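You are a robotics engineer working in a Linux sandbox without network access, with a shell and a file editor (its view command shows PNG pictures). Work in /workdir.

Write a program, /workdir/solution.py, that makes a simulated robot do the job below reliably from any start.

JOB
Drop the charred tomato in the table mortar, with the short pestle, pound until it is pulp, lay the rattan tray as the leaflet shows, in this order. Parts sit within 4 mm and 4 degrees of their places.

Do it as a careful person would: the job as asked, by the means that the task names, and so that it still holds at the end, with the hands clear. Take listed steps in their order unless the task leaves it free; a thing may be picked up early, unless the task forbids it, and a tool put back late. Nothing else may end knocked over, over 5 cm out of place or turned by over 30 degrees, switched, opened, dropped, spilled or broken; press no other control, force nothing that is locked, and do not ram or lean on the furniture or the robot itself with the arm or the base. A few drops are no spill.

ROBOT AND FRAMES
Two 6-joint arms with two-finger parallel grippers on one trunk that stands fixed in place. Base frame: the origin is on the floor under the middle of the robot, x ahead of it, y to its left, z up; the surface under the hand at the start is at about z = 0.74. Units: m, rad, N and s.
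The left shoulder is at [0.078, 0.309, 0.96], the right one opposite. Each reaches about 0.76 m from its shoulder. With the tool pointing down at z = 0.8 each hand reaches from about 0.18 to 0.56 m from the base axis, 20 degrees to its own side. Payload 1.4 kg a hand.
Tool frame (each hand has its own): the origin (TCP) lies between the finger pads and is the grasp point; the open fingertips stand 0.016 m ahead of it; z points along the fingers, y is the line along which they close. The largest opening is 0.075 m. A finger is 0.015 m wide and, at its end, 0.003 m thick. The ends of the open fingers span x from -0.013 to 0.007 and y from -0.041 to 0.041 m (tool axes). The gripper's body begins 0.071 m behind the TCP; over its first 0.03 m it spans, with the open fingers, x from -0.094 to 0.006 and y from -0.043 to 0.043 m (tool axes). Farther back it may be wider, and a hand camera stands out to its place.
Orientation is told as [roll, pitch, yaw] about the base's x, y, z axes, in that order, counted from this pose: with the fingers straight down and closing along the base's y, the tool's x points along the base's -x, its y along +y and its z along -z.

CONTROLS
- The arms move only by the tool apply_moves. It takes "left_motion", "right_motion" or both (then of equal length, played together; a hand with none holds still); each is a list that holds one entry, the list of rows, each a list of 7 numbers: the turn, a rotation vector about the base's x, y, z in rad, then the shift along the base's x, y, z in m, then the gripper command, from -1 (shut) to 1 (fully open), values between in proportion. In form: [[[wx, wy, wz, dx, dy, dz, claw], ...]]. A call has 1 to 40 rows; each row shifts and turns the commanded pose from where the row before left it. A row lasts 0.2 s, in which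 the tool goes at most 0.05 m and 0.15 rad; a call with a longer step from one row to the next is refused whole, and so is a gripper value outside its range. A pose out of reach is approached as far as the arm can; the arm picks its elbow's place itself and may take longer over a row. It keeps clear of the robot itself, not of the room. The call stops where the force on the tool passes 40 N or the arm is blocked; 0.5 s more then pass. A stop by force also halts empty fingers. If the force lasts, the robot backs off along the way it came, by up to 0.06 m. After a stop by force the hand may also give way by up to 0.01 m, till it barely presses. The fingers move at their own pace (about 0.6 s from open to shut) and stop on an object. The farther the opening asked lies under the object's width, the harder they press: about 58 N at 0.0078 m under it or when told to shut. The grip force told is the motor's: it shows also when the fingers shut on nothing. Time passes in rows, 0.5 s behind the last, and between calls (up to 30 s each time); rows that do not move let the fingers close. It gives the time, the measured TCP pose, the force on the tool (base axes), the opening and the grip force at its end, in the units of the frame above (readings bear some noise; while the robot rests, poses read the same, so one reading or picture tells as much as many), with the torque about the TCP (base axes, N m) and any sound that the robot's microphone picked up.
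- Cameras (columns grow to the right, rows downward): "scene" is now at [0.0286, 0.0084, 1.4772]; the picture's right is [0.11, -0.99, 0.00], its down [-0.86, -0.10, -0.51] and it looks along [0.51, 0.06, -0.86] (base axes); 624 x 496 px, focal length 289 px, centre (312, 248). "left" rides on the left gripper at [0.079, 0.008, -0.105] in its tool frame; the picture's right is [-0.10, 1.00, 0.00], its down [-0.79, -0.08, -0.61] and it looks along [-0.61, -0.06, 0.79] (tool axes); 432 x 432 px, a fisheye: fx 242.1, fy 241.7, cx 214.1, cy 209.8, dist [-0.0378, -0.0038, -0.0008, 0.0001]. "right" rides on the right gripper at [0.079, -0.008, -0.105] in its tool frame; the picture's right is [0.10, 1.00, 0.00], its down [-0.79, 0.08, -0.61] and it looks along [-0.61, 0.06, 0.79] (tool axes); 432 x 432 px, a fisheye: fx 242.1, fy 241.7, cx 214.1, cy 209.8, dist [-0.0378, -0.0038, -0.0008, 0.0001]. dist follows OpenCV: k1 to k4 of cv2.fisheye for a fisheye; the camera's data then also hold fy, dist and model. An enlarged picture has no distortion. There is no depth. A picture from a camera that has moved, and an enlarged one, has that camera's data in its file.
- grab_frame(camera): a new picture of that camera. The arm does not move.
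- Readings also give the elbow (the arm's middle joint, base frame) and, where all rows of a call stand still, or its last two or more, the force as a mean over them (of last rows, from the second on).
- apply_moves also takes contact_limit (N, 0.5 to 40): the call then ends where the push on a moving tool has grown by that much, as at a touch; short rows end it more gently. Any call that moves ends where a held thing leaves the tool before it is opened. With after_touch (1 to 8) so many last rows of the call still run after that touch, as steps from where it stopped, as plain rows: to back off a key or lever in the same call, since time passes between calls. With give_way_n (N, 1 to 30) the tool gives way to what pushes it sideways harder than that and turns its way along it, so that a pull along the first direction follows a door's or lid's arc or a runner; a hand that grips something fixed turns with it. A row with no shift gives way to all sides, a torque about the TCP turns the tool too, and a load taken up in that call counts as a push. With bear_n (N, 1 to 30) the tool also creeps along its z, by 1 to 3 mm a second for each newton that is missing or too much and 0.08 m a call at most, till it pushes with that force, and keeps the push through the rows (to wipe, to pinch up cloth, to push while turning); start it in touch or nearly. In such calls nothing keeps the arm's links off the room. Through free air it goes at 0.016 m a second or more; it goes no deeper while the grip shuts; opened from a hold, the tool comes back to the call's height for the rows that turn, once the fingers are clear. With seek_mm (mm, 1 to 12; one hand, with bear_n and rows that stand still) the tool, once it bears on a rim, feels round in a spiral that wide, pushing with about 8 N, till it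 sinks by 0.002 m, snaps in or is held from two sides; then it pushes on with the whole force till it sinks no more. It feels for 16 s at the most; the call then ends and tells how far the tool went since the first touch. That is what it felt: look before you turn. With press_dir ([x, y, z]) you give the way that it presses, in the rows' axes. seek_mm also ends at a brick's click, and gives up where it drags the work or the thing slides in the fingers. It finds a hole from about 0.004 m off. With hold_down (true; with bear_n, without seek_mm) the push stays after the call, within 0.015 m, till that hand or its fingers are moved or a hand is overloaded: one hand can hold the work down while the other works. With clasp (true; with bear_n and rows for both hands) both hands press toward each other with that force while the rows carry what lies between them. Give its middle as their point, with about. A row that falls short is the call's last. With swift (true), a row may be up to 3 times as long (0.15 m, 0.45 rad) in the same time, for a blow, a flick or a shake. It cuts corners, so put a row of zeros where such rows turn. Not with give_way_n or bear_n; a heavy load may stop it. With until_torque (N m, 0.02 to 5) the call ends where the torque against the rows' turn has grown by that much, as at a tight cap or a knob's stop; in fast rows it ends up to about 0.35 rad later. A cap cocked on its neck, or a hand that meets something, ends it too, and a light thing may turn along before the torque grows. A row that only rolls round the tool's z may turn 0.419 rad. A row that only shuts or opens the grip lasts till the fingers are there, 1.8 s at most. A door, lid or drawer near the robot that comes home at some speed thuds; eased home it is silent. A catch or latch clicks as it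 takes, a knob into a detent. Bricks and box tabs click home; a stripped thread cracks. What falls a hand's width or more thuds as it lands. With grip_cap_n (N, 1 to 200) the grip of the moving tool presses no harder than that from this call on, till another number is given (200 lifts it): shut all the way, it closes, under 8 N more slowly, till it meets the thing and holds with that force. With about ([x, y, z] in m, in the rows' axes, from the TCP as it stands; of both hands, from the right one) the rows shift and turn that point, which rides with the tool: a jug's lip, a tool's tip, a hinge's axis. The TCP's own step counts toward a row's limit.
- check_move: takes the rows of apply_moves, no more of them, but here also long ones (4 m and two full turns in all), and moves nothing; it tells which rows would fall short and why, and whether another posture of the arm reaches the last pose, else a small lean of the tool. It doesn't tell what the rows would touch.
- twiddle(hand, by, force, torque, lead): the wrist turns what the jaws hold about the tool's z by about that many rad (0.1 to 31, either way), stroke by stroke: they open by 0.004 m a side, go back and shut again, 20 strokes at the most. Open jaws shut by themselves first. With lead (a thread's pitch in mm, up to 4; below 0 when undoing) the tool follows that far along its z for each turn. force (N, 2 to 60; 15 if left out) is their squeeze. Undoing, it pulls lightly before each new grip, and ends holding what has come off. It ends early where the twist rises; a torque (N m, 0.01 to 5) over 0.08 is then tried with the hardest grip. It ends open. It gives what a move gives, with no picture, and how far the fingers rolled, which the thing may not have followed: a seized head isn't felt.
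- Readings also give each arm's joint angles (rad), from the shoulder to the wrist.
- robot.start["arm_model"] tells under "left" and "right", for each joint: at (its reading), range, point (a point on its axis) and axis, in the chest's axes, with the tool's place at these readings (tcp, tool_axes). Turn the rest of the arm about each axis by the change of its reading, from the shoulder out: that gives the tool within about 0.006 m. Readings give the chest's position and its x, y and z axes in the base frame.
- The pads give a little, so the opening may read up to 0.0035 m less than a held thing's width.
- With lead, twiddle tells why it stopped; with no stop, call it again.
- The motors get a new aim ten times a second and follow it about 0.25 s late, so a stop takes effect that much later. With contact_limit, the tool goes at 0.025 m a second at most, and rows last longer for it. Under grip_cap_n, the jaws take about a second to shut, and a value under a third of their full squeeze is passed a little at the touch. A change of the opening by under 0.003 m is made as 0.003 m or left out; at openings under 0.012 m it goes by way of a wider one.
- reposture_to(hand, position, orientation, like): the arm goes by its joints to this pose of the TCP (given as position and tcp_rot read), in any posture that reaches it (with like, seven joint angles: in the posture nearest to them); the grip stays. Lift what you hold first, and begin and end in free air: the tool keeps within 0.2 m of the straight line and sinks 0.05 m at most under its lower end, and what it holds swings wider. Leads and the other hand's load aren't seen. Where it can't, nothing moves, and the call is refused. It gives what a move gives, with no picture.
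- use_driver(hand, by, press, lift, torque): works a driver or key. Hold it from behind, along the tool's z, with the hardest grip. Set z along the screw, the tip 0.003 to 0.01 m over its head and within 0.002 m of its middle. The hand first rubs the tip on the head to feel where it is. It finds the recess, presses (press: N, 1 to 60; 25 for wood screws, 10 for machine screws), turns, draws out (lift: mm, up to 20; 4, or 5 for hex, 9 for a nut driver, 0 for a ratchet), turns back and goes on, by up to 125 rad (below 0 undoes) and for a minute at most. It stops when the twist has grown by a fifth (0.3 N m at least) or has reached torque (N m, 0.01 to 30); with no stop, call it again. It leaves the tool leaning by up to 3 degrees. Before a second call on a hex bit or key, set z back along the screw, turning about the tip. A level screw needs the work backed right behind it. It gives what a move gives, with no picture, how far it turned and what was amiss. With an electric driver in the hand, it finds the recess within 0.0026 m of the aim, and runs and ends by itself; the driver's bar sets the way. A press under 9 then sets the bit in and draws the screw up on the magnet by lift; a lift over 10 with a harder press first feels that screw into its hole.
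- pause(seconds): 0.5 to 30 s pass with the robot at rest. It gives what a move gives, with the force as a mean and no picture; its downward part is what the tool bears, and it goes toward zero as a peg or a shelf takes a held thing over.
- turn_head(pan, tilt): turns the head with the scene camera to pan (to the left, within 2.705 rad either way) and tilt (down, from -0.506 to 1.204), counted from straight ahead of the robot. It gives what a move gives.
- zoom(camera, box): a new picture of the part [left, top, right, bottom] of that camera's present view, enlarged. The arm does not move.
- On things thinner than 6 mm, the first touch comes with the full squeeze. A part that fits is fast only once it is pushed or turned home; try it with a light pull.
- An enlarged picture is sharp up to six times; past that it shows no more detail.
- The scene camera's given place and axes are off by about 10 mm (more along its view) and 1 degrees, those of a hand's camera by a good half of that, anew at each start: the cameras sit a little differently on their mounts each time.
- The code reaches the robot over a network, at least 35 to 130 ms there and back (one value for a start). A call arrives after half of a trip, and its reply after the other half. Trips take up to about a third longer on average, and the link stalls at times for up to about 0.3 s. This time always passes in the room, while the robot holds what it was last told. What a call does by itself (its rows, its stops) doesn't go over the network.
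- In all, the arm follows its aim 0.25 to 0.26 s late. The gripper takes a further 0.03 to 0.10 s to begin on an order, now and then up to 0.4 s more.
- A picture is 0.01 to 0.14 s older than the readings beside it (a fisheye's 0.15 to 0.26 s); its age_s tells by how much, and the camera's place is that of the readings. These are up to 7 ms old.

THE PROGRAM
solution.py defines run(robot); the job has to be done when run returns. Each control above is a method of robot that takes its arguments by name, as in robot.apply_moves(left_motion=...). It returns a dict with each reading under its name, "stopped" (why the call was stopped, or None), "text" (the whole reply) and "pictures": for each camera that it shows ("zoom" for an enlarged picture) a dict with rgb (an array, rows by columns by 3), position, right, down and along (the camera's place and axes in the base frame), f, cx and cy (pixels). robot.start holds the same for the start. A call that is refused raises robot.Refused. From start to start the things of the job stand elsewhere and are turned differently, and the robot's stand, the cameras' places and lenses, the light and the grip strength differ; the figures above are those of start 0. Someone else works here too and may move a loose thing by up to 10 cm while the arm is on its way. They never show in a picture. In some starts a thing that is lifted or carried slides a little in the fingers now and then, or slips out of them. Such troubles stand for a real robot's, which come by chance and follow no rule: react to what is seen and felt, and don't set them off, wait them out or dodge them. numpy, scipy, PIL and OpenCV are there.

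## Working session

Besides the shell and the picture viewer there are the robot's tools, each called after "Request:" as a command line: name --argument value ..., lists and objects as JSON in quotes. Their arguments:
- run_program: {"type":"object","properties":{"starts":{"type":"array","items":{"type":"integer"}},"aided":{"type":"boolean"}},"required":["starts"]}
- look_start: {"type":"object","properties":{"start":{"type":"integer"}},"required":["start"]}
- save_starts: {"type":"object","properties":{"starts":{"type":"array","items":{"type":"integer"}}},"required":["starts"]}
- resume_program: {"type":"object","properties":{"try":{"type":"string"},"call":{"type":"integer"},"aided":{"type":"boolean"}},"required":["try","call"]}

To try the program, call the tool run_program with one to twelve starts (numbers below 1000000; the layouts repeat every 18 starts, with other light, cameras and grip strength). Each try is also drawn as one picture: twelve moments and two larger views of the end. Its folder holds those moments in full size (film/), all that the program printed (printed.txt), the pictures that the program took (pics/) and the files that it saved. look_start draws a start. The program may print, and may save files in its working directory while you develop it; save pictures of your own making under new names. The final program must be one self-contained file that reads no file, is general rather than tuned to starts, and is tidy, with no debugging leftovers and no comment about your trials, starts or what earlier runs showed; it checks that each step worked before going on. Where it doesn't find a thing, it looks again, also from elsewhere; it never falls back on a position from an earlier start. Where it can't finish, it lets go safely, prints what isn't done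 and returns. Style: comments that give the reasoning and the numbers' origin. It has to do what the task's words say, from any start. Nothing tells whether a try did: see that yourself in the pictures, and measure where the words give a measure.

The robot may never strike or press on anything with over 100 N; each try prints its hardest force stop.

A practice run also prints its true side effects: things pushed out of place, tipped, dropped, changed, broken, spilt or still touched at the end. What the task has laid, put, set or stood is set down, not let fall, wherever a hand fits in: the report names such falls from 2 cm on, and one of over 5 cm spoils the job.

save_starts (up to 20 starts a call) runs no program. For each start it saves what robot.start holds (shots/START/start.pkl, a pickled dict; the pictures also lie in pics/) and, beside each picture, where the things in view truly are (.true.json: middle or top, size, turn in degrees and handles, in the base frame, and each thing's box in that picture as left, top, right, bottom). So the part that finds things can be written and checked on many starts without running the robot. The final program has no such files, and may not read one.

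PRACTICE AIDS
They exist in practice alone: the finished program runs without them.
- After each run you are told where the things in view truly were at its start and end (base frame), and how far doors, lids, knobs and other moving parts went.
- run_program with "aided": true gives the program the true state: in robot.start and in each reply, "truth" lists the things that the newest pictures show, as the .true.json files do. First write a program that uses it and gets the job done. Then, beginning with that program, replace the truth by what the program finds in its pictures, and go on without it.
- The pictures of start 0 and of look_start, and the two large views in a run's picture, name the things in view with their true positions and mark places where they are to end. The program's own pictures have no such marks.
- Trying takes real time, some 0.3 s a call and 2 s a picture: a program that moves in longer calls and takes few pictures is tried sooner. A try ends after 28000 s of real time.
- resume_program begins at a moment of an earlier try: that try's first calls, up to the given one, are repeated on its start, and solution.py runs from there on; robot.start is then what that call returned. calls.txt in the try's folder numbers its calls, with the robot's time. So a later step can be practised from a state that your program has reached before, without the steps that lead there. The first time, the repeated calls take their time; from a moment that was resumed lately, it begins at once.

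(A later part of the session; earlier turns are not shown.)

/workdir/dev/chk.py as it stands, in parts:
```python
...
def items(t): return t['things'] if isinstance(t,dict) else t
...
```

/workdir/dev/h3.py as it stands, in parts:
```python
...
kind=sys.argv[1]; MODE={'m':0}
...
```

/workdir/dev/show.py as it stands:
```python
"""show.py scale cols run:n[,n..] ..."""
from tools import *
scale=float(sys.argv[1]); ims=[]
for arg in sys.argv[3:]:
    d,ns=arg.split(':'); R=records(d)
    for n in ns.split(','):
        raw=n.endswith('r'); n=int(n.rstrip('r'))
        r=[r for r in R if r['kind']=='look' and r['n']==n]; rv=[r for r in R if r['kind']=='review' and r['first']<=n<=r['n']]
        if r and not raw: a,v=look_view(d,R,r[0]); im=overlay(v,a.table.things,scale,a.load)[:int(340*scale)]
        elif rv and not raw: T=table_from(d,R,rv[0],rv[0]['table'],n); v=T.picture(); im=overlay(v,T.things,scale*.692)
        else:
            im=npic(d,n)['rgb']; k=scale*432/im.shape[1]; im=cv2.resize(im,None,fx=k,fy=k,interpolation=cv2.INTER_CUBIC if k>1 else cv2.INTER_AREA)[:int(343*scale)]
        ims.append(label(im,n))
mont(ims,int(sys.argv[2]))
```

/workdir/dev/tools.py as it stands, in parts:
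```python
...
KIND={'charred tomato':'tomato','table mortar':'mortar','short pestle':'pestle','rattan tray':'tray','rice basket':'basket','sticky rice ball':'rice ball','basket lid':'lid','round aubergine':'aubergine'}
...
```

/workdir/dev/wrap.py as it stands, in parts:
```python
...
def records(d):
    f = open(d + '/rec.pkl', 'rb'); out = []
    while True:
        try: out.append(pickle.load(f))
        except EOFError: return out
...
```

Request:
run_program --starts '[57,59,61,66,50,52,102,74,51,56]' --aided true

```text
start 57: the program ran to its end; ended at 249 s after 160 calls; force stops 0; side effects: none; picture: runs/024_start57/film.png
truly, at the start (base frame, m): charred tomato middle [0.456, -0.244, 0.761], turned -63.0 degrees; table mortar middle [0.311, -0.217, 0.786], turned -83.0 degrees; short pestle middle [0.435, -0.163, 0.815], turned -83.0 degrees; rattan tray middle [0.413, 0.091, 0.783], turned -93.0 degrees; rice basket middle [0.308, 0.434, 0.779], turned -96.0 degrees; sticky rice ball middle [0.299, -0.355, 0.767], turned -83.0 degrees; basket lid middle [0.321, 0.553, 0.771], turned -96.0 degrees; round aubergine middle [0.55, -0.322, 0.762], turned -83.0 degrees; rice basket middle [0.419, 0.422, 0.779], turned -96.0 degrees; sticky rice ball middle [0.383, -0.344, 0.767], turned -83.0 degrees; basket lid middle [0.432, 0.541, 0.771], turned -96.0 degrees; round aubergine middle [0.54, -0.248, 0.762], turned -83.0 degrees; rice basket middle [0.53, 0.41, 0.779], turned -96.0 degrees; sticky rice ball middle [0.468, -0.333, 0.767], turned -83.0 degrees; basket lid middle [0.543, 0.529, 0.771], turned -96.0 degrees; round aubergine middle [0.53, -0.174, 0.762], turned -83.0 degrees
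truly, at the end (base frame, m): table mortar middle [0.413, 0.092, 0.849], turned -70.0 degrees; short pestle middle [0.433, -0.163, 0.815], turned -83.0 degrees; rattan tray middle [0.412, 0.092, 0.783], turned -93.0 degrees; rice basket middle [0.308, 0.434, 0.779], turned -96.0 degrees; sticky rice ball middle [0.299, -0.355, 0.767], turned -83.0 degrees; basket lid middle [0.321, 0.553, 0.771], turned -96.0 degrees; round aubergine middle [0.55, -0.322, 0.762], turned -83.0 degrees; rice basket middle [0.419, 0.422, 0.779], turned -96.0 degrees; sticky rice ball middle [0.383, -0.344, 0.767], turned -83.0 degrees; basket lid middle [0.432, 0.541, 0.771], turned -96.0 degrees; round aubergine middle [0.54, -0.248, 0.762], turned -83.0 degrees; rice basket middle [0.53, 0.41, 0.779], turned -96.0 degrees; sticky rice ball middle [0.468, -0.333, 0.767], turned -83.0 degrees; basket lid middle [0.543, 0.529, 0.771], turned -96.0 degrees; round aubergine middle [0.531, -0.174, 0.762], turned -83.0 degrees; basket tray middle [0.425, 0.482, 0.747], turned -96.0 degrees

start 59: the program ran to its end; ended at 479 s after 292 calls; force stops 1, the hardest at 40 N; side effects: none; picture: runs/024_start59/film.png
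truly, at the start (base frame, m): charred tomato middle [0.496, -0.269, 0.761], turned -66.0 degrees; table mortar middle [0.353, -0.235, 0.786], turned -86.0 degrees; short pestle middle [0.48, -0.187, 0.815], turned -86.0 degrees; rattan tray middle [0.477, 0.05, 0.783], turned -90.0 degrees; rice basket middle [0.349, 0.383, 0.779], turned -105.0 degrees; sticky rice ball middle [0.334, -0.372, 0.767], turned -86.0 degrees; basket lid middle [0.38, 0.499, 0.771], turned -105.0 degrees; round aubergine middle [0.586, -0.353, 0.762], turned -86.0 degrees; rice basket middle [0.457, 0.354, 0.779], turned -105.0 degrees; sticky rice ball middle [0.418, -0.366, 0.767], turned -86.0 degrees; basket lid middle [0.488, 0.47, 0.771], turned -105.0 degrees; round aubergine middle [0.58, -0.278, 0.762], turned -86.0 degrees; rice basket middle [0.565, 0.325, 0.779], turned -105.0 degrees; sticky rice ball middle [0.503, -0.359, 0.767], turned -86.0 degrees; basket lid middle [0.596, 0.441, 0.771], turned -105.0 degrees; round aubergine middle [0.574, -0.203, 0.762], turned -86.0 degrees
truly, at the end (base frame, m): table mortar middle [0.36, -0.237, 0.791], turned -133.0 degrees; short pestle middle [0.481, -0.185, 0.815], turned -86.0 degrees; rattan tray middle [0.476, 0.048, 0.783], turned -90.0 degrees; rice basket middle [0.349, 0.383, 0.779], turned -105.0 degrees; sticky rice ball middle [0.335, -0.371, 0.767], turned -86.0 degrees; basket lid middle [0.38, 0.499, 0.771], turned -105.0 degrees; round aubergine middle [0.587, -0.352, 0.762], turned -86.0 degrees; rice basket middle [0.457, 0.354, 0.779], turned -105.0 degrees; sticky rice ball middle [0.419, -0.365, 0.767], turned -86.0 degrees; basket lid middle [0.488, 0.47, 0.771], turned -105.0 degrees; round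 aubergine middle [0.581, -0.277, 0.762], turned -86.0 degrees; rice basket middle [0.565, 0.325, 0.779], turned -105.0 degrees; sticky rice ball middle [0.504, -0.358, 0.767], turned -86.0 degrees; basket lid middle [0.596, 0.441, 0.771], turned -105.0 degrees; round aubergine middle [0.575, -0.202, 0.762], turned -86.0 degrees; basket tray middle [0.473, 0.412, 0.747], turned -105.0 degrees
Trying again: stopped in row 2 (right hand): the arm was blocked; the commanded pose is now the measured one.
Trying again: stopped in row 2 (right hand): the force on the tool passed its limit at 40 N (the readings are from after the stop); the commanded pose is now the measured one.
Trying again: stopped in row 2 (right hand): the held thing left the tool; the commanded pose is now the measured one.
Trying again: a mortar is not to be seen.
Trying again: a mortar is not to be seen.
Trying again: a mortar is not to be seen.
Trying again: a mortar is not to be seen.
Trying again: a mortar is not to be seen.
Trying again: a mortar is not to be seen.
Trying again: a mortar is not to be seen.
Giving up: too many attempts at one step.
Not done: the mortar in the tray's middle ring.

start 61: the program ran to its end; ended at 267 s after 182 calls; force stops 0; side effects: none; picture: runs/024_start61/film.png
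truly, at the start (base frame, m): charred tomato middle [0.502, -0.315, 0.761], turned -70.0 degrees; table mortar middle [0.362, -0.27, 0.786], turned -90.0 degrees; short pestle middle [0.492, -0.232, 0.815], turned -90.0 degrees; rattan tray middle [0.477, 0.0, 0.783], turned -90.0 degrees; rice basket middle [0.354, 0.292, 0.779], turned -81.0 degrees; sticky rice ball middle [0.332, -0.405, 0.767], turned -90.0 degrees; basket lid middle [0.335, 0.41, 0.771], turned -81.0 degrees; round aubergine middle [0.585, -0.405, 0.762], turned -90.0 degrees; rice basket middle [0.465, 0.309, 0.779], turned -81.0 degrees; sticky rice ball middle [0.417, -0.405, 0.767], turned -90.0 degrees; basket lid middle [0.446, 0.428, 0.771], turned -81.0 degrees; round aubergine middle [0.585, -0.33, 0.762], turned -90.0 degrees; rice basket middle [0.576, 0.327, 0.779], turned -81.0 degrees; sticky rice ball middle [0.502, -0.405, 0.767], turned -90.0 degrees; basket lid middle [0.557, 0.446, 0.771], turned -81.0 degrees; round aubergine middle [0.585, -0.255, 0.762], turned -90.0 degrees
truly, at the end (base frame, m): charred tomato middle [-15.854, 11.694, -99.984], turned -86.0 degrees; table mortar middle [0.477, -0.001, 0.849], turned -58.0 degrees; short pestle middle [0.491, -0.231, 0.815], turned -90.0 degrees; rattan tray middle [0.478, 0.0, 0.783], turned -90.0 degrees; rice basket middle [0.354, 0.292, 0.779], turned -81.0 degrees; sticky rice ball middle [0.332, -0.405, 0.767], turned -90.0 degrees; basket lid middle [0.335, 0.41, 0.771], turned -81.0 degrees; round aubergine middle [0.585, -0.405, 0.762], turned -90.0 degrees; rice basket middle [0.465, 0.309, 0.779], turned -81.0 degrees; sticky rice ball middle [0.417, -0.405, 0.767], turned -90.0 degrees; basket lid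 middle [0.446, 0.428, 0.771], turned -81.0 degrees; round aubergine middle [0.585, -0.33, 0.762], turned -90.0 degrees; rice basket middle [0.576, 0.327, 0.779], turned -81.0 degrees; sticky rice ball middle [0.502, -0.405, 0.767], turned -90.0 degrees; basket lid middle [0.557, 0.446, 0.771], turned -81.0 degrees; round aubergine middle [0.585, -0.255, 0.762], turned -90.0 degrees

start 66: the program ran to its end; ended at 276 s after 176 calls; force stops 0; side effects: none; picture: runs/024_start66/film.png
truly, at the start (base frame, m): charred tomato middle [0.549, -0.272, 0.761], turned -68.0 degrees; table mortar middle [0.407, -0.233, 0.786], turned -88.0 degrees; short pestle middle [0.536, -0.19, 0.815], turned -88.0 degrees; rattan tray middle [0.534, 0.047, 0.783], turned -90.0 degrees; rice basket middle [0.381, 0.305, 0.779], turned -89.0 degrees; sticky rice ball middle [0.382, -0.368, 0.767], turned -88.0 degrees; basket lid middle [0.38, 0.425, 0.771], turned -89.0 degrees; round aubergine middle [0.634, -0.36, 0.762], turned -88.0 degrees; rice basket middle [0.493, 0.306, 0.779], turned -89.0 degrees; sticky rice ball middle [0.467, -0.366, 0.767], turned -88.0 degrees; basket lid middle [0.492, 0.426, 0.771], turned -89.0 degrees; round aubergine middle [0.632, -0.285, 0.762], turned -88.0 degrees; rice basket middle [0.605, 0.308, 0.779], turned -89.0 degrees; sticky rice ball middle [0.552, -0.363, 0.767], turned -88.0 degrees; basket lid middle [0.604, 0.428, 0.771], turned -89.0 degrees; basket tray middle [0.493, 0.366, 0.747], turned -89.0 degrees
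truly, at the end (base frame, m): table mortar middle [0.536, 0.047, 0.849], turned -96.0 degrees; short pestle middle [0.537, -0.189, 0.815], turned -88.0 degrees; rattan tray middle [0.533, 0.047, 0.783], turned -90.0 degrees; rice basket middle [0.381, 0.305, 0.779], turned -89.0 degrees; sticky rice ball middle [0.382, -0.368, 0.767], turned -88.0 degrees; basket lid middle [0.38, 0.425, 0.771], turned -89.0 degrees; round aubergine middle [0.635, -0.36, 0.762], turned -88.0 degrees; rice basket middle [0.493, 0.306, 0.779], turned -89.0 degrees; sticky rice ball middle [0.467, -0.366, 0.767], turned -88.0 degrees; basket lid middle [0.492, 0.426, 0.771], turned -89.0 degrees; round aubergine middle [0.632, -0.285, 0.762], turned -88.0 degrees; rice basket middle [0.605, 0.308, 0.779], turned -89.0 degrees; sticky rice ball middle [0.552, -0.363, 0.767], turned -88.0 degrees; basket lid middle [0.604, 0.428, 0.771], turned -89.0 degrees; round aubergine middle [0.629, -0.21, 0.762], turned -88.0 degrees; basket tray middle [0.493, 0.366, 0.747], turned -89.0 degrees

start 50: the program ran to its end; ended at 307 s after 209 calls; force stops 0; side effects: none; picture: runs/024_start50/film.png
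truly, at the start (base frame, m): charred tomato middle [0.55, -0.25, 0.761], turned -66.0 degrees; table mortar middle [0.407, -0.216, 0.786], turned -86.0 degrees; short pestle middle [0.533, -0.168, 0.815], turned -86.0 degrees; rattan tray middle [0.53, 0.086, 0.783], turned -95.0 degrees; rice basket middle [0.401, 0.38, 0.779], turned -95.0 degrees; sticky rice ball middle [0.387, -0.353, 0.767], turned -86.0 degrees; basket lid middle [0.411, 0.5, 0.771], turned -95.0 degrees; round aubergine middle [0.64, -0.333, 0.762], turned -86.0 degrees; rice basket middle [0.513, 0.371, 0.779], turned -95.0 degrees; sticky rice ball middle [0.472, -0.346, 0.767], turned -86.0 degrees; basket lid middle [0.522, 0.491, 0.771], turned -95.0 degrees; round aubergine middle [0.634, -0.258, 0.762], turned -86.0 degrees; rice basket middle [0.624, 0.362, 0.779], turned -95.0 degrees; sticky rice ball middle [0.557, -0.34, 0.767], turned -86.0 degrees; basket lid middle [0.634, 0.481, 0.771], turned -95.0 degrees; round aubergine middle [0.628, -0.183, 0.762], turned -86.0 degrees
truly, at the end (base frame, m): table mortar middle [0.532, 0.086, 0.849], turned -79.0 degrees; short pestle middle [0.533, -0.167, 0.815], turned -86.0 degrees; rattan tray middle [0.529, 0.086, 0.783], turned -95.0 degrees; rice basket middle [0.401, 0.38, 0.779], turned -95.0 degrees; sticky rice ball middle [0.387, -0.353, 0.767], turned -86.0 degrees; basket lid middle [0.411, 0.5, 0.771], turned -95.0 degrees; round aubergine middle [0.64, -0.333, 0.762], turned -86.0 degrees; rice basket middle [0.513, 0.371, 0.779], turned -95.0 degrees; sticky rice ball middle [0.472, -0.346, 0.767], turned -86.0 degrees; basket lid middle [0.522, 0.491, 0.771], turned -95.0 degrees; round aubergine middle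 [0.634, -0.258, 0.762], turned -86.0 degrees; rice basket middle [0.624, 0.362, 0.779], turned -95.0 degrees; sticky rice ball middle [0.557, -0.339, 0.767], turned -86.0 degrees; basket lid middle [0.634, 0.481, 0.771], turned -95.0 degrees; round aubergine middle [0.628, -0.183, 0.762], turned -86.0 degrees; basket tray middle [0.517, 0.431, 0.747], turned -95.0 degrees

start 52: the program ran to its end; ended at 258 s after 180 calls; force stops 0; side effects: none; picture: runs/024_start52/film.png
truly, at the start (base frame, m): charred tomato middle [0.5, -0.321, 0.761], turned -71.0 degrees; table mortar middle [0.36, -0.274, 0.786], turned -91.0 degrees; short pestle middle [0.491, -0.238, 0.815], turned -91.0 degrees; rattan tray middle [0.477, 0.0, 0.783], turned -90.0 degrees; rice basket middle [0.373, 0.287, 0.779], turned -89.0 degrees; sticky rice ball middle [0.328, -0.408, 0.767], turned -91.0 degrees; basket lid middle [0.372, 0.407, 0.771], turned -89.0 degrees; round aubergine middle [0.581, -0.413, 0.762], turned -91.0 degrees; rice basket middle [0.485, 0.289, 0.779], turned -89.0 degrees; sticky rice ball middle [0.413, -0.41, 0.767], turned -91.0 degrees; basket lid middle [0.484, 0.409, 0.771], turned -89.0 degrees; round aubergine middle [0.582, -0.338, 0.762], turned -91.0 degrees; rice basket middle [0.597, 0.29, 0.779], turned -89.0 degrees; sticky rice ball middle [0.498, -0.411, 0.767], turned -91.0 degrees; basket lid middle [0.596, 0.41, 0.771], turned -89.0 degrees; round aubergine middle [0.584, -0.263, 0.762], turned -91.0 degrees
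truly, at the end (base frame, m): table mortar middle [0.476, 0.0, 0.849], turned -62.0 degrees; short pestle middle [0.492, -0.238, 0.815], turned -91.0 degrees; rattan tray middle [0.477, 0.0, 0.783], turned -90.0 degrees; rice basket middle [0.373, 0.287, 0.779], turned -89.0 degrees; sticky rice ball middle [0.328, -0.408, 0.767], turned -91.0 degrees; basket lid middle [0.372, 0.407, 0.771], turned -89.0 degrees; round aubergine middle [0.581, -0.413, 0.762], turned -91.0 degrees; rice basket middle [0.485, 0.289, 0.779], turned -89.0 degrees; sticky rice ball middle [0.413, -0.41, 0.767], turned -91.0 degrees; basket lid middle [0.484, 0.409, 0.771], turned -89.0 degrees; round aubergine middle [0.582, -0.338, 0.762], turned -91.0 degrees; rice basket middle [0.597, 0.29, 0.779], turned -89.0 degrees; sticky rice ball middle [0.498, -0.411, 0.767], turned -91.0 degrees; basket lid middle [0.596, 0.41, 0.771], turned -89.0 degrees; round aubergine middle [0.584, -0.263, 0.762], turned -91.0 degrees; serving tray middle [0.455, -0.326, 0.762], turned -91.0 degrees

start 102: the program ran to its end; ended at 371 s after 251 calls; force stops 0; side effects: none; picture: runs/024_start102/film.png
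truly, at the start (base frame, m): charred tomato middle [0.549, -0.272, 0.761], turned -68.0 degrees; table mortar middle [0.407, -0.233, 0.786], turned -88.0 degrees; short pestle middle [0.536, -0.19, 0.815], turned -88.0 degrees; rattan tray middle [0.534, 0.047, 0.783], turned -90.0 degrees; rice basket middle [0.381, 0.305, 0.779], turned -89.0 degrees; sticky rice ball middle [0.382, -0.368, 0.767], turned -88.0 degrees; basket lid middle [0.38, 0.425, 0.771], turned -89.0 degrees; round aubergine middle [0.634, -0.36, 0.762], turned -88.0 degrees; rice basket middle [0.493, 0.306, 0.779], turned -89.0 degrees; sticky rice ball middle [0.467, -0.366, 0.767], turned -88.0 degrees; basket lid middle [0.492, 0.426, 0.771], turned -89.0 degrees; round aubergine middle [0.632, -0.285, 0.762], turned -88.0 degrees; rice basket middle [0.605, 0.308, 0.779], turned -89.0 degrees; sticky rice ball middle [0.552, -0.363, 0.767], turned -88.0 degrees; basket lid middle [0.604, 0.428, 0.771], turned -89.0 degrees; round aubergine middle [0.629, -0.21, 0.762], turned -88.0 degrees
truly, at the end (base frame, m): table mortar middle [0.536, 0.049, 0.849], turned -56.0 degrees; short pestle middle [0.537, -0.19, 0.815], turned -88.0 degrees; rattan tray middle [0.533, 0.048, 0.783], turned -90.0 degrees; rice basket middle [0.381, 0.305, 0.779], turned -89.0 degrees; sticky rice ball middle [0.382, -0.368, 0.767], turned -88.0 degrees; basket lid middle [0.38, 0.425, 0.771], turned -89.0 degrees; round aubergine middle [0.635, -0.36, 0.762], turned -88.0 degrees; rice basket middle [0.493, 0.306, 0.779], turned -89.0 degrees; sticky rice ball middle [0.467, -0.366, 0.767], turned -88.0 degrees; basket lid middle [0.492, 0.426, 0.771], turned -89.0 degrees; round aubergine middle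 [0.632, -0.285, 0.762], turned -88.0 degrees; rice basket middle [0.605, 0.308, 0.779], turned -89.0 degrees; sticky rice ball middle [0.552, -0.363, 0.767], turned -88.0 degrees; basket lid middle [0.604, 0.428, 0.771], turned -89.0 degrees; round aubergine middle [0.629, -0.21, 0.762], turned -88.0 degrees; basket tray middle [0.493, 0.366, 0.747], turned -89.0 degrees

start 74: the program ran to its end; ended at 294 s after 187 calls; force stops 0; side effects: none; picture: runs/024_start74/film.png
truly, at the start (base frame, m): charred tomato middle [0.499, -0.281, 0.761], turned -72.0 degrees; table mortar middle [0.36, -0.231, 0.786], turned -92.0 degrees; short pestle middle [0.492, -0.198, 0.815], turned -92.0 degrees; rattan tray middle [0.516, 0.044, 0.783], turned -87.0 degrees; rice basket middle [0.35, 0.351, 0.779], turned -85.0 degrees; sticky rice ball middle [0.325, -0.365, 0.767], turned -92.0 degrees; basket lid middle [0.338, 0.47, 0.771], turned -85.0 degrees; round aubergine middle [0.578, -0.374, 0.762], turned -92.0 degrees; rice basket middle [0.461, 0.362, 0.779], turned -85.0 degrees; sticky rice ball middle [0.41, -0.368, 0.767], turned -92.0 degrees; basket lid middle [0.45, 0.481, 0.771], turned -85.0 degrees; round aubergine middle [0.581, -0.299, 0.762], turned -92.0 degrees; rice basket middle [0.573, 0.372, 0.779], turned -85.0 degrees; sticky rice ball middle [0.495, -0.371, 0.767], turned -92.0 degrees; basket lid middle [0.561, 0.492, 0.771], turned -85.0 degrees; round aubergine middle [0.584, -0.224, 0.762], turned -92.0 degrees
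truly, at the end (base frame, m): table mortar middle [0.513, 0.044, 0.849], turned -88.0 degrees; short pestle middle [0.49, -0.197, 0.815], turned -92.0 degrees; rattan tray middle [0.515, 0.044, 0.783], turned -87.0 degrees; rice basket middle [0.35, 0.351, 0.779], turned -85.0 degrees; sticky rice ball middle [0.326, -0.365, 0.767], turned -92.0 degrees; basket lid middle [0.338, 0.47, 0.771], turned -85.0 degrees; round aubergine middle [0.578, -0.374, 0.762], turned -92.0 degrees; rice basket middle [0.461, 0.362, 0.779], turned -85.0 degrees; sticky rice ball middle [0.41, -0.368, 0.767], turned -92.0 degrees; basket lid middle [0.45, 0.481, 0.771], turned -85.0 degrees; round aubergine middle [0.581, -0.299, 0.762], turned -92.0 degrees; rice basket middle [0.573, 0.372, 0.779], turned -85.0 degrees; sticky rice ball middle [0.494, -0.348, 0.767], turned -90.0 degrees; basket lid middle [0.561, 0.492, 0.771], turned -85.0 degrees; round aubergine middle [0.584, -0.224, 0.762], turned -92.0 degrees; basket tray middle [0.456, 0.421, 0.747], turned -85.0 degrees

start 51: the program ran to its end; ended at 249 s after 173 calls; force stops 0; side effects: none; picture: runs/024_start51/film.png
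truly, at the start (base frame, m): charred tomato middle [0.502, -0.215, 0.761], turned -70.0 degrees; table mortar middle [0.362, -0.17, 0.786], turned -90.0 degrees; short pestle middle [0.492, -0.132, 0.815], turned -90.0 degrees; rattan tray middle [0.477, 0.1, 0.783], turned -90.0 degrees; rice basket middle [0.362, 0.375, 0.779], turned -88.0 degrees; sticky rice ball middle [0.332, -0.305, 0.767], turned -90.0 degrees; basket lid middle [0.357, 0.495, 0.771], turned -88.0 degrees; round aubergine middle [0.585, -0.305, 0.762], turned -90.0 degrees; rice basket middle [0.474, 0.379, 0.779], turned -88.0 degrees; sticky rice ball middle [0.417, -0.305, 0.767], turned -90.0 degrees; basket lid middle [0.469, 0.499, 0.771], turned -88.0 degrees; round aubergine middle [0.585, -0.23, 0.762], turned -90.0 degrees; rice basket middle [0.585, 0.383, 0.779], turned -88.0 degrees; sticky rice ball middle [0.502, -0.305, 0.767], turned -90.0 degrees; basket lid middle [0.581, 0.503, 0.771], turned -88.0 degrees; round aubergine middle [0.585, -0.155, 0.762], turned -90.0 degrees
truly, at the end (base frame, m): table mortar middle [0.477, 0.101, 0.849], turned -63.0 degrees; short pestle middle [0.491, -0.133, 0.815], turned -90.0 degrees; rattan tray middle [0.477, 0.1, 0.783], turned -90.0 degrees; rice basket middle [0.362, 0.375, 0.779], turned -88.0 degrees; sticky rice ball middle [0.332, -0.305, 0.767], turned -90.0 degrees; basket lid middle [0.357, 0.495, 0.771], turned -88.0 degrees; round aubergine middle [0.585, -0.305, 0.762], turned -90.0 degrees; rice basket middle [0.474, 0.379, 0.779], turned -88.0 degrees; sticky rice ball middle [0.417, -0.305, 0.767], turned -90.0 degrees; basket lid middle [0.469, 0.499, 0.771], turned -88.0 degrees; round aubergine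 middle [0.585, -0.23, 0.762], turned -90.0 degrees; rice basket middle [0.585, 0.383, 0.779], turned -88.0 degrees; sticky rice ball middle [0.502, -0.305, 0.767], turned -90.0 degrees; basket lid middle [0.581, 0.503, 0.771], turned -88.0 degrees; round aubergine middle [0.585, -0.155, 0.762], turned -90.0 degrees; basket tray middle [0.471, 0.439, 0.747], turned -88.0 degrees

start 56: the program ran to its end; ended at 379 s after 270 calls; force stops 0; side effects: none; picture: runs/024_start56/film.png
truly, at the start (base frame, m): charred tomato middle [0.499, -0.281, 0.761], turned -72.0 degrees; table mortar middle [0.36, -0.231, 0.786], turned -92.0 degrees; short pestle middle [0.492, -0.198, 0.815], turned -92.0 degrees; rattan tray middle [0.516, 0.044, 0.783], turned -87.0 degrees; rice basket middle [0.35, 0.351, 0.779], turned -85.0 degrees; sticky rice ball middle [0.325, -0.365, 0.767], turned -92.0 degrees; basket lid middle [0.338, 0.47, 0.771], turned -85.0 degrees; rice basket middle [0.461, 0.362, 0.779], turned -85.0 degrees; sticky rice ball middle [0.41, -0.368, 0.767], turned -92.0 degrees; basket lid middle [0.45, 0.481, 0.771], turned -85.0 degrees; round aubergine middle [0.581, -0.299, 0.762], turned -92.0 degrees; rice basket middle [0.573, 0.372, 0.779], turned -85.0 degrees; sticky rice ball middle [0.495, -0.371, 0.767], turned -92.0 degrees; basket lid middle [0.561, 0.492, 0.771], turned -85.0 degrees; round aubergine middle [0.584, -0.224, 0.762], turned -92.0 degrees; basket tray middle [0.456, 0.421, 0.747], turned -85.0 degrees
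truly, at the end (base frame, m): table mortar middle [0.5, 0.05, 0.849], turned -90.0 degrees; short pestle middle [0.492, -0.197, 0.815], turned -92.0 degrees; rattan tray middle [0.5, 0.051, 0.783], turned -86.0 degrees; rice basket middle [0.35, 0.351, 0.779], turned -85.0 degrees; sticky rice ball middle [0.326, -0.365, 0.767], turned -92.0 degrees; basket lid middle [0.338, 0.47, 0.771], turned -85.0 degrees; round aubergine middle [0.578, -0.374, 0.762], turned -92.0 degrees; rice basket middle [0.461, 0.362, 0.779], turned -85.0 degrees; sticky rice ball middle [0.41, -0.368, 0.767], turned -92.0 degrees; basket lid middle [0.45, 0.481, 0.771], turned -85.0 degrees; round aubergine middle [0.581, -0.299, 0.762], turned -92.0 degrees; rice basket middle [0.573, 0.372, 0.779], turned -85.0 degrees; sticky rice ball middle [0.495, -0.371, 0.767], turned -92.0 degrees; basket lid middle [0.561, 0.492, 0.771], turned -85.0 degrees; round aubergine middle [0.584, -0.224, 0.762], turned -92.0 degrees; basket tray middle [0.456, 0.421, 0.747], turned -85.0 degrees
Trying again: the left arm fell short.
Trying again: the left arm fell short.
```

```bash
cd /workdir/dev; grep -A400 -m1 "PICK.*mortar" ../runs/024_start59/log.txt | cut -c1-190 | head -110
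```

```text
108 168 PICK right mortar [ 357.7 -242.3  745. ] tilt 29
110 174   look [ 0.1 -0.6  0.5] [ 0.2  0.  -0.1]
110 174   sight mortar [-0.1  0.6  0. ]
110 174   settle 0 [ 0.2 -1.2  9.1] [ 0.2 -1.2  9.1] ang 0.7
112 176   look [-0.1  0.5 -0.2] [-0.1  0.1 -0.1]
116 181   settle 4 [ 0.9  0.9 -0.4] [1.2 0.5 0.1] ang 0.3
116 181   gripped w 34.7 f 0.1
119 185   gripped w 9.8 f 50.9
119 185   look [-0.5  0.7 -0. ] [0.  0.1 0.3] held [-4.7  8.8 -2.9] [-5.3 -1.5  4.7] lean 6.1
119 185  PUT [480.   44.4 808.5]
121 192   gripped w 8.5 f 51.1
121 192   look [ 1.  -2.3 -0.3] [-0.2 -0.3 -0.1] held [-0.  0. -0.] [0. 0. 0.] lean 2.1
123 194   gripped w 8.5 f 50.9
123 194   look [ 0.2 -0.4  0.7] [ 0.  -0.1 -0.1] held [-0. -0. -0.] [0. 0. 0.] lean 1.5
135 207   settle 12 [ 6.1 -0.8 14.5] [6.2 1.3 3. ] ang 1.8
143 215   !! stopped in row 2 (right hand): the arm was blocked; the commanded pose is now the measured one ['stops so far: 1', 'stopped in row 2 (right hand): the arm was blocked; the comma
143 215 SETBACK stopped in row 2 (right hand): the arm was blocked; the commanded pose is now the measured one
148 223 review tray [-1.4 -2.4  0. ]
148 223  PUT [ 357.6 -241.7  745. ]
150 228   gripped w 8.3 f 50.7
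150 228   look [-2.4  1.8 -3.9] [0.1 0.5 0.1] held [-0. -0. -0.] [0. 0. 0.] lean 1.8
152 230   gripped w 8.5 f 51.2
152 230   look [-0.1  0.6  0.3] [ 0.2 -0.   0. ] held [-0. -0. -0.] [0. 0. 0.] lean 1.6
160 239   settle 8 [ 4.7  5.2 10.6] [6.2 1.2 1.3] ang 1.6
164 242   !! stopped in row 2 (right hand): the force on the tool passed its limit at 40 N (the readings are from after the stop); the commanded pose is now the measured one ['stops so far: 
164 242 SETBACK stopped in row 2 (right hand): the force on the tool passed its limit at 40 N (the readings are from after the stop); the commanded pose is now the measured one
169 247 review cup [0.9 0.7 0. ] pestle [0.9 0.7 0. ] rice ball [ 0.6  0.8 -0. ] rice ball [ 0.5  1.  -0. ]
169 247  PUT [ 388.5 -268.   745. ]
171 252   gripped w 8.2 f 51.3
171 252   look [-4.6  0.3 -5.5] [ 0.3  0.7 -0.1] held [-0. -0. -0.] [0. 0. 0.] lean 2.5
173 254   gripped w 8.3 f 50.7
173 254   look [ 0.2  0.5 -0.3] [-0.3  0.1  0.1] held [  9.4   4.2 -20.6] [ -9.    5.4 -14.5] lean 2.7
178 260   !! stopped in row 2 (right hand): the held thing left the tool; the commanded pose is now the measured one ['stops so far: 2, the hardest at 40 N', 'stopped in row 2 (right hand): 
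178 260 SETBACK stopped in row 2 (right hand): the held thing left the tool; the commanded pose is now the measured one
179 262 SETBACK the mortar is not between the fingers
179 262   route room 12 at 3/32
185 266 review
187 273   look [ 0.2 -0.1 -0.4] [ 0.  -0.  -0.1]
190 279   look [ 0.  -0.  -1.2] [-0.3 -0.   0.2]
193 287   look [-0.3  0.7 -0.6] [0.2 0.1 0.1]
194 293 SETBACK a mortar is not to be seen
199 293 review
201 299   look [ 0.3 -0.1 -0.3] [ 0.1 -0.  -0.1]
204 305   look [ 0.4  0.3 -0.7] [-0.2 -0.1  0.1]
207 313   look [-0.4  0.3 -0.4] [0.1 0.2 0. ]
208 318 SETBACK a mortar is not to be seen
213 318 review
215 324   look [ 0.5  0.5 -0.2] [-0.  -0.1 -0. ]
218 331   look [ 0.1  0.3 -0.2] [-0.2 -0.1  0.1]
221 338   look [-0.1  0.2  0.1] [-0.  0. -0.]
222 344 SETBACK a mortar is not to be seen
227 344 review
229 351   look [ 0.3  0.3 -0.5] [ 0.1 -0.  -0.1]
232 358   look [ 0.   0.3 -0.3] [-0.2 -0.1  0.1]
235 365   look [0.  0.4 0.1] [ 0.1 -0.1  0. ]
236 371 SETBACK a mortar is not to be seen
241 371 review
243 378   look [ 0.   0.3 -0. ] [ 0.1  0.  -0. ]
246 384   look [-0.2  0.4 -0.4] [-0.2 -0.   0.1]
249 392   look [-0.1  0.1  0.1] [ 0.1 -0.1  0. ]
250 398 SETBACK a mortar is not to be seen
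255 398 review
257 404   look [ 0.1  0.1 -0.2] [ 0.  -0.  -0.1]
260 411   look [-0.2  0.4 -0.3] [-0.1 -0.   0.1]
263 418   look [0.1 0.4 0.1] [ 0.1 -0.   0. ]
264 425 SETBACK a mortar is not to be seen
269 425 review
271 432   look [ 0.1 -0.2 -0.1] [-0.1 -0.  -0.1]
274 438   look [-0.3  0.2 -0.3] [-0.1  0.   0.1]
277 446   look [-0.2 -0.5  0.1] [ 0.   0.  -0.1]
278 452 SETBACK a mortar is not to be seen
283 452 review
285 459   look [ 0.1  0.  -0.1] [ 0.  0. -0.]
288 465   look [-0.3  0.5 -0.2] [-0.1 -0.   0.1]
291 473   look [-0.   0.2  0.1] [-0.  -0.  -0.1]
292 479 SETBACK too many attempts at one step
292 479 end: real 1130 cpu 103
```

```bash
cd /workdir/dev && OMP_NUM_THREADS=1 M=0 python t24.py mortar 024; grep -h "review.*rice" ../runs/024_start74/log.txt
```

```text
024_start102 r -1 az17 T1 e1.5 hold(-0.2,-0.1) low(0.3,0.3) rel(-2.5,2.4) true(-1.1,2.6) seen(-1.1,3.3)
024_start102 l -1 az-30 T0 e0.9 hold(2.5,-2.1) low(-0.1,-0.0) rel(-0.9,0.6) true(3.1,-2.0) seen(3.2,-1.2)
024_start102 l -1 az-37 T1 e1.5 hold(1.8,-1.6) low(0.2,-0.7) rel(-0.1,-0.1) true(2.6,-3.3) seen(3.1,-2.0)
024_start102 l -1 az-30 T0 e1.1 hold(2.1,-1.4) low(0.5,-0.7) rel(-0.6,1.4) true(2.1,-2.7) seen(2.3,-1.8)
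024_start50 l 1 az-24 T1 e1.3 hold(-0.2,0.5) low(-1.2,0.3) rel(-2.2,1.0) true(-0.7,0.7) seen(-1.3,-0.3)
024_start50 l 1 az-24 T2 e1.6 hold(2.4,-0.2) low(0.6,-0.9) rel(-0.4,1.6) true(3.3,1.4) seen(3.5,0.5)
024_start50 l 1 az-24 T1 e2.0 hold(1.0,-0.1) low(-0.2,1.7) rel(-0.4,0.7) true(2.2,1.9) seen(2.0,1.2)
024_start51 l 1 az-26 T1 e0.7 hold(-0.5,1.5) low(0.0,0.0) rel(-0.8,0.2) true(0.4,1.8) seen(0.4,0.8)
024_start51 l 1 az-26 T0 e0.8 hold(-0.3,1.2) low(-0.2,0.1) rel(-0.7,0.0) true(-0.5,1.4) seen(-0.8,0.2)
024_start52 r -1 az36 T1 e0.7 hold(-0.3,-0.3) low(1.3,-0.4) rel(0.8,-0.4) true(1.6,-0.4) seen(0.9,-0.7)
024_start52 l 1 az-36 T1 e1.0 hold(-0.6,1.3) low(-0.2,-0.2) rel(-0.9,1.4) true(-1.0,-0.4) seen(-0.3,-0.7)
024_start56 r -1 az13 T2 e2.6 hold(2.3,-1.6) low(-0.5,-0.2) rel(-1.4,-0.9) true(1.4,-2.6) seen(1.2,-1.5)
024_start56 l 1 az-32 T2 e3.1 hold(1.9,-0.4) low(-1.1,-0.2) rel(-2.0,-2.3) true(1.3,-0.2) seen(0.9,-1.1)
024_start57 r -1 az41 T1 e0.8 hold(0.7,-1.0) low(-0.4,-0.8) rel(-0.7,1.8) true(0.3,-1.3) seen(-0.6,-0.9)
024_start57 l 1 az-31 T0 e0.9 hold(-0.5,0.7) low(0.1,0.6) rel(-0.1,0.7) true(-0.3,1.2) seen(0.2,0.4)
024_start61 r -1 az36 T1 e1.1 hold(1.0,-0.3) low(0.8,-0.3) rel(0.2,-0.5) true(0.8,-0.9) seen(0.5,-0.9)
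024_start61 r 1 az36 T1 e0.8 hold(1.0,0.7) low(-0.3,0.1) rel(-1.6,0.8) true(-0.3,-0.7) seen(-1.5,-0.2)
024_start66 r -1 az-1 T1 e1.5 hold(-0.2,-0.7) low(-0.4,1.5) rel(-1.6,1.7) true(-0.4,0.8) seen(-0.1,1.5)
024_start66 l -1 az-35 T1 e1.1 hold(1.2,-0.9) low(0.5,-0.3) rel(-0.1,0.8) true(2.1,-1.7) seen(2.4,-1.2)
024_start74 r -1 az23 T2 e1.4 hold(0.7,-0.3) low(0.3,0.0) rel(-0.3,0.3) true(1.1,-0.5) seen(0.4,-0.5)
024_start74 l 1 az-29 T0 e1.1 hold(3.4,-2.5) low(-1.0,0.5) rel(-2.1,0.9) true(2.2,-2.3) seen(2.3,-3.1)
024_start74 l 1 az-30 T0 e0.9 hold(0.4,-0.7) low(0.5,-0.7) rel(-3.0,-0.3) true(-1.5,-1.1) seen(-1.2,-1.8)
22 mean [ 0.89 -0.38 -0.01 -0.01 -0.97  0.53  0.86 -0.38  0.75 -0.45  0.35  0.7 ] 
std [1.14 1.07 0.61 0.65 0.95 1.02 1.41 1.64 1.53 1.35 0.38 0.29]
true radius sorted top [1.61 1.85 1.86 2.65 2.84 2.91 2.94 3.22 3.45 3.59 3.72 4.25] seen [1.49 1.5  1.88 2.15 2.32 2.63 2.93 3.45 3.5  3.54 3.71 3.83]
 57 103 review tomato [2.7 1.3 0. ] rice ball [-1.2 23.2 -0. ]
```

```bash
cd /workdir/dev && python show.py 1.3 3 ../runs/024_start59:119,121,123,150,173,187r; cat > /tmp/q.py <<'E'
import sys; sys.path.insert(0,'/workdir/dev')
from chk import *
R=records(sys.argv[1]); lo,hi=map(int,sys.argv[2:4]); kind=sys.argv[4]; hand=sys.argv[5]
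for r in R:
    if r['kind']=='call' and lo<=r['n']<=hi:
        o=r['reply']; T=[(x['centre'],x['tilt']) for x in items(o.get('truth') or []) if KIND.get(x['name']) in kind.split(',')]
        print(r['n'],r['name'][:5],len(next(iter(r['args'].values()))[0]) if r['name']=='apply_moves' else '',T,o.get(hand+'_position'),o.get(hand+'_grip_width'),o.get(hand+'_ft_force'))
E
python /tmp/q.py ../runs/024_start59 116 180 mortar right
```

```text
116 apply 2 [([0.353, -0.235, 0.786], 0)] [0.3611, -0.2792, 0.809] 0.0347 [0.3, -0.3, -0.7]
117 apply 8 [([0.354, -0.234, 0.79], 6)] [0.36, -0.2818, 0.808] 0.0098 [-1.0, -0.1, 0.5]
118 apply 6 [([0.346, -0.236, 0.824], 6)] [0.3529, -0.284, 0.8425] 0.0098 [1.0, -0.2, -6.1]
119 grab_  [([0.346, -0.236, 0.824], 6)] None None None
120 apply 24 [([0.466, 0.038, 0.857], 13)] [0.4966, 0.0016, 0.9073] 0.0085 [0.9, -0.1, 1.3]
121 grab_  [([0.466, 0.038, 0.857], 13)] None None None
122 apply 4 [([0.472, 0.048, 0.855], 10)] [0.5015, 0.0096, 0.9029] 0.0085 [1.9, -1.7, 5.2]
123 grab_  [([0.472, 0.048, 0.855], 10)] None None None
124 apply 2 [([0.472, 0.048, 0.855], 10)] [0.5008, 0.0093, 0.9013] 0.0084 [-4.9, -5.3, 6.5]
125 apply 2 [([0.472, 0.049, 0.855], 10)] [0.5006, 0.0096, 0.901] 0.0084 [-0.8, -3.2, 9.0]
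126 apply 2 [([0.472, 0.049, 0.855], 11)] [0.5009, 0.0103, 0.9004] 0.0084 [-5.7, -9.8, 11.1]
127 apply 2 [([0.475, 0.053, 0.856], 11)] [0.5035, 0.0128, 0.8981] 0.0085 [-3.5, -7.7, 12.2]
128 apply 2 [([0.475, 0.053, 0.856], 11)] [0.5033, 0.013, 0.8977] 0.0085 [-2.4, -7.9, 13.7]
129 apply 2 [([0.475, 0.053, 0.856], 11)] [0.5031, 0.0129, 0.8971] 0.0085 [-2.4, -8.1, 15.6]
130 apply 2 [([0.475, 0.053, 0.855], 11)] [0.5028, 0.013, 0.8966] 0.0085 [-1.1, -7.7, 17.7]
131 apply 2 [([0.475, 0.053, 0.856], 11)] [0.5028, 0.0136, 0.8962] 0.0084 [-0.2, -6.6, 19.4]
132 apply 2 [([0.476, 0.054, 0.856], 11)] [0.5027, 0.0138, 0.8957] 0.0084 [0.1, -6.7, 20.6]
133 apply 2 [([0.475, 0.053, 0.855], 10)] [0.5023, 0.0133, 0.8946] 0.0084 [-0.8, -10.2, 20.2]
134 apply 2 [([0.476, 0.053, 0.856], 11)] [0.5027, 0.0121, 0.8936] 0.0085 [-2.6, -11.7, 21.0]
135 apply 2 [([0.476, 0.053, 0.856], 11)] [0.5012, 0.0116, 0.8914] 0.0085 [0.7, -8.6, 22.3]
136 grab_  [([0.476, 0.053, 0.856], 11)] None None None
137 apply 2 [([0.476, 0.054, 0.856], 11)] [0.5012, 0.0119, 0.8907] 0.0086 [0.8, -8.7, 24.6]
138 apply 2 [([0.476, 0.054, 0.856], 11)] [0.5005, 0.0124, 0.8865] 0.0086 [0.3, -10.7, 24.9]
139 apply 2 [([0.476, 0.055, 0.855], 11)] [0.499, 0.0128, 0.8852] 0.0086 [1.0, -8.6, 25.8]
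140 apply 2 [([0.476, 0.055, 0.855], 11)] [0.4987, 0.0133, 0.885] 0.0086 [1.8, -10.6, 26.0]
141 apply 2 [([0.476, 0.055, 0.855], 11)] [0.4983, 0.0128, 0.8849] 0.0086 [1.3, -10.7, 25.6]
142 apply 2 [([0.476, 0.055, 0.855], 11)] [0.498, 0.0127, 0.8847] 0.0086 [2.7, -10.4, 25.9]
143 apply 2 [([0.476, 0.055, 0.855], 10)] [0.5058, 0.0128, 0.8973] 0.0086 [3.9, 0.1, 3.4]
144 apply 8 [([0.476, 0.055, 0.855], 10)] [0.5057, 0.0127, 0.8975] 0.0086 [1.8, -0.7, 3.6]
145 apply 25 [([0.242, -0.405, 0.902], 12)] [0.2306, -0.4508, 0.9503] 0.0083 [0.9, 2.1, -5.1]
146 zoom  [([0.242, -0.405, 0.902], 12)] None None None
147 zoom  [([0.242, -0.405, 0.902], 12)] None None None
148 zoom  [([0.242, -0.405, 0.902], 12)] None None None
149 apply 11 [([0.336, -0.233, 0.793], 11)] [0.3523, -0.2813, 0.8357] 0.0083 [-2.3, -2.0, 8.8]
150 grab_  [([0.336, -0.233, 0.793], 11)] None None None
151 apply 4 [([0.348, -0.225, 0.792], 10)] [0.3637, -0.2762, 0.8308] 0.0085 [-4.6, -3.5, 16.9]
152 grab_  [([0.348, -0.225, 0.792], 10)] None None None
153 apply 2 [([0.349, -0.226, 0.793], 11)] [0.3649, -0.2779, 0.8292] 0.0086 [-5.9, -4.6, 21.0]
154 apply 2 [([0.351, -0.228, 0.794], 13)] [0.3662, -0.2805, 0.8268] 0.0092 [-7.7, -7.4, 29.2]
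155 apply 2 [([0.352, -0.228, 0.794], 15)] [0.367, -0.2801, 0.8253] 0.0092 [-5.4, -6.6, 26.2]
156 apply 2 [([0.352, -0.227, 0.794], 15)] [0.3661, -0.28, 0.8242] 0.0092 [-4.8, -5.8, 27.6]
157 apply 2 [([0.353, -0.227, 0.794], 15)] [0.3662, -0.2797, 0.8241] 0.0092 [-5.2, -5.6, 26.5]
158 apply 2 [([0.353, -0.227, 0.794], 15)] [0.3654, -0.279, 0.824] 0.0092 [-3.5, -7.0, 27.5]
159 apply 2 [([0.353, -0.227, 0.794], 15)] [0.3663, -0.2786, 0.824] 0.0092 [-4.6, -7.2, 28.6]
160 apply 2 [([0.353, -0.226, 0.794], 15)] [0.364, -0.2788, 0.8226] 0.0094 [-4.6, -5.7, 27.1]
161 grab_  [([0.353, -0.226, 0.794], 15)] None None None
162 apply 2 [([0.354, -0.227, 0.794], 15)] [0.3644, -0.2791, 0.8214] 0.0095 [-4.6, -6.6, 31.0]
163 apply 2 [([0.354, -0.227, 0.795], 16)] [0.3644, -0.2801, 0.8202] 0.0098 [-3.5, -6.2, 33.7]
164 apply 2 [([0.355, -0.223, 0.794], 13)] [0.372, -0.2749, 0.8302] 0.0086 [-3.3, -1.2, 7.0]
165 apply 8 [([0.355, -0.223, 0.794], 13)] [0.3721, -0.2748, 0.8303] 0.0086 [-3.0, 0.5, 6.5]
166 apply 11 [([0.242, -0.413, 0.899], 9)] [0.2271, -0.4563, 0.95] 0.0082 [-1.1, 0.4, -6.1]
167 zoom  [([0.242, -0.413, 0.899], 9)] None None None
168 zoom  [([0.242, -0.413, 0.899], 9)] None None None
169 zoom  [([0.242, -0.413, 0.899], 9)] None None None
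170 apply 12 [([0.367, -0.264, 0.792], 10)] [0.3772, -0.3119, 0.8385] 0.0082 [-3.1, -2.0, 9.7]
171 grab_  [([0.367, -0.264, 0.792], 10)] None None None
172 apply 4 [([0.386, -0.253, 0.79], 7)] [0.3942, -0.3049, 0.8309] 0.0083 [-5.3, -2.2, 14.5]
173 grab_  [([0.386, -0.253, 0.79], 7)] None None None
174 apply 2 [([0.406, -0.254, 0.797], 21)] [0.4174, -0.3097, 0.8255] 0.01 [-7.9, -4.1, 25.1]
175 apply 2 [([0.426, -0.26, 0.8], 42)] [0.436, -0.3168, 0.8157] 0.012 [0.1, -6.9, 16.9]
176 apply 2 [([0.421, -0.251, 0.8], 42)] [0.4264, -0.3073, 0.8118] 0.0118 [0.8, -6.2, 17.1]
177 apply 2 [([0.409, -0.239, 0.8], 47)] [0.4128, -0.2978, 0.8066] 0.0121 [4.7, -6.6, 15.0]
178 apply 2 [([0.361, -0.237, 0.79], 77)] [0.3102, -0.2914, 0.7616] 0.0 [-0.1, -0.9, -0.1]
179 apply 8 [([0.361, -0.237, 0.79], 77)] [0.3102, -0.2914, 0.7616] 0.0 [-0.3, -1.0, -0.8]
180 apply 15 [([0.36, -0.237, 0.791], 77)] [0.2456, -0.451, 1.0259] 0.0 [-0.2, 0.1, -1.9]
```

View /tmp/a.png

```text
The path /tmp/a.png does not exist. Please provide a valid path.
```

```bash
cd /workdir/dev && python show.py 1.3 3 ../runs/024_start59:119,121,123,150,173,187r
```

```text
(no output)
```

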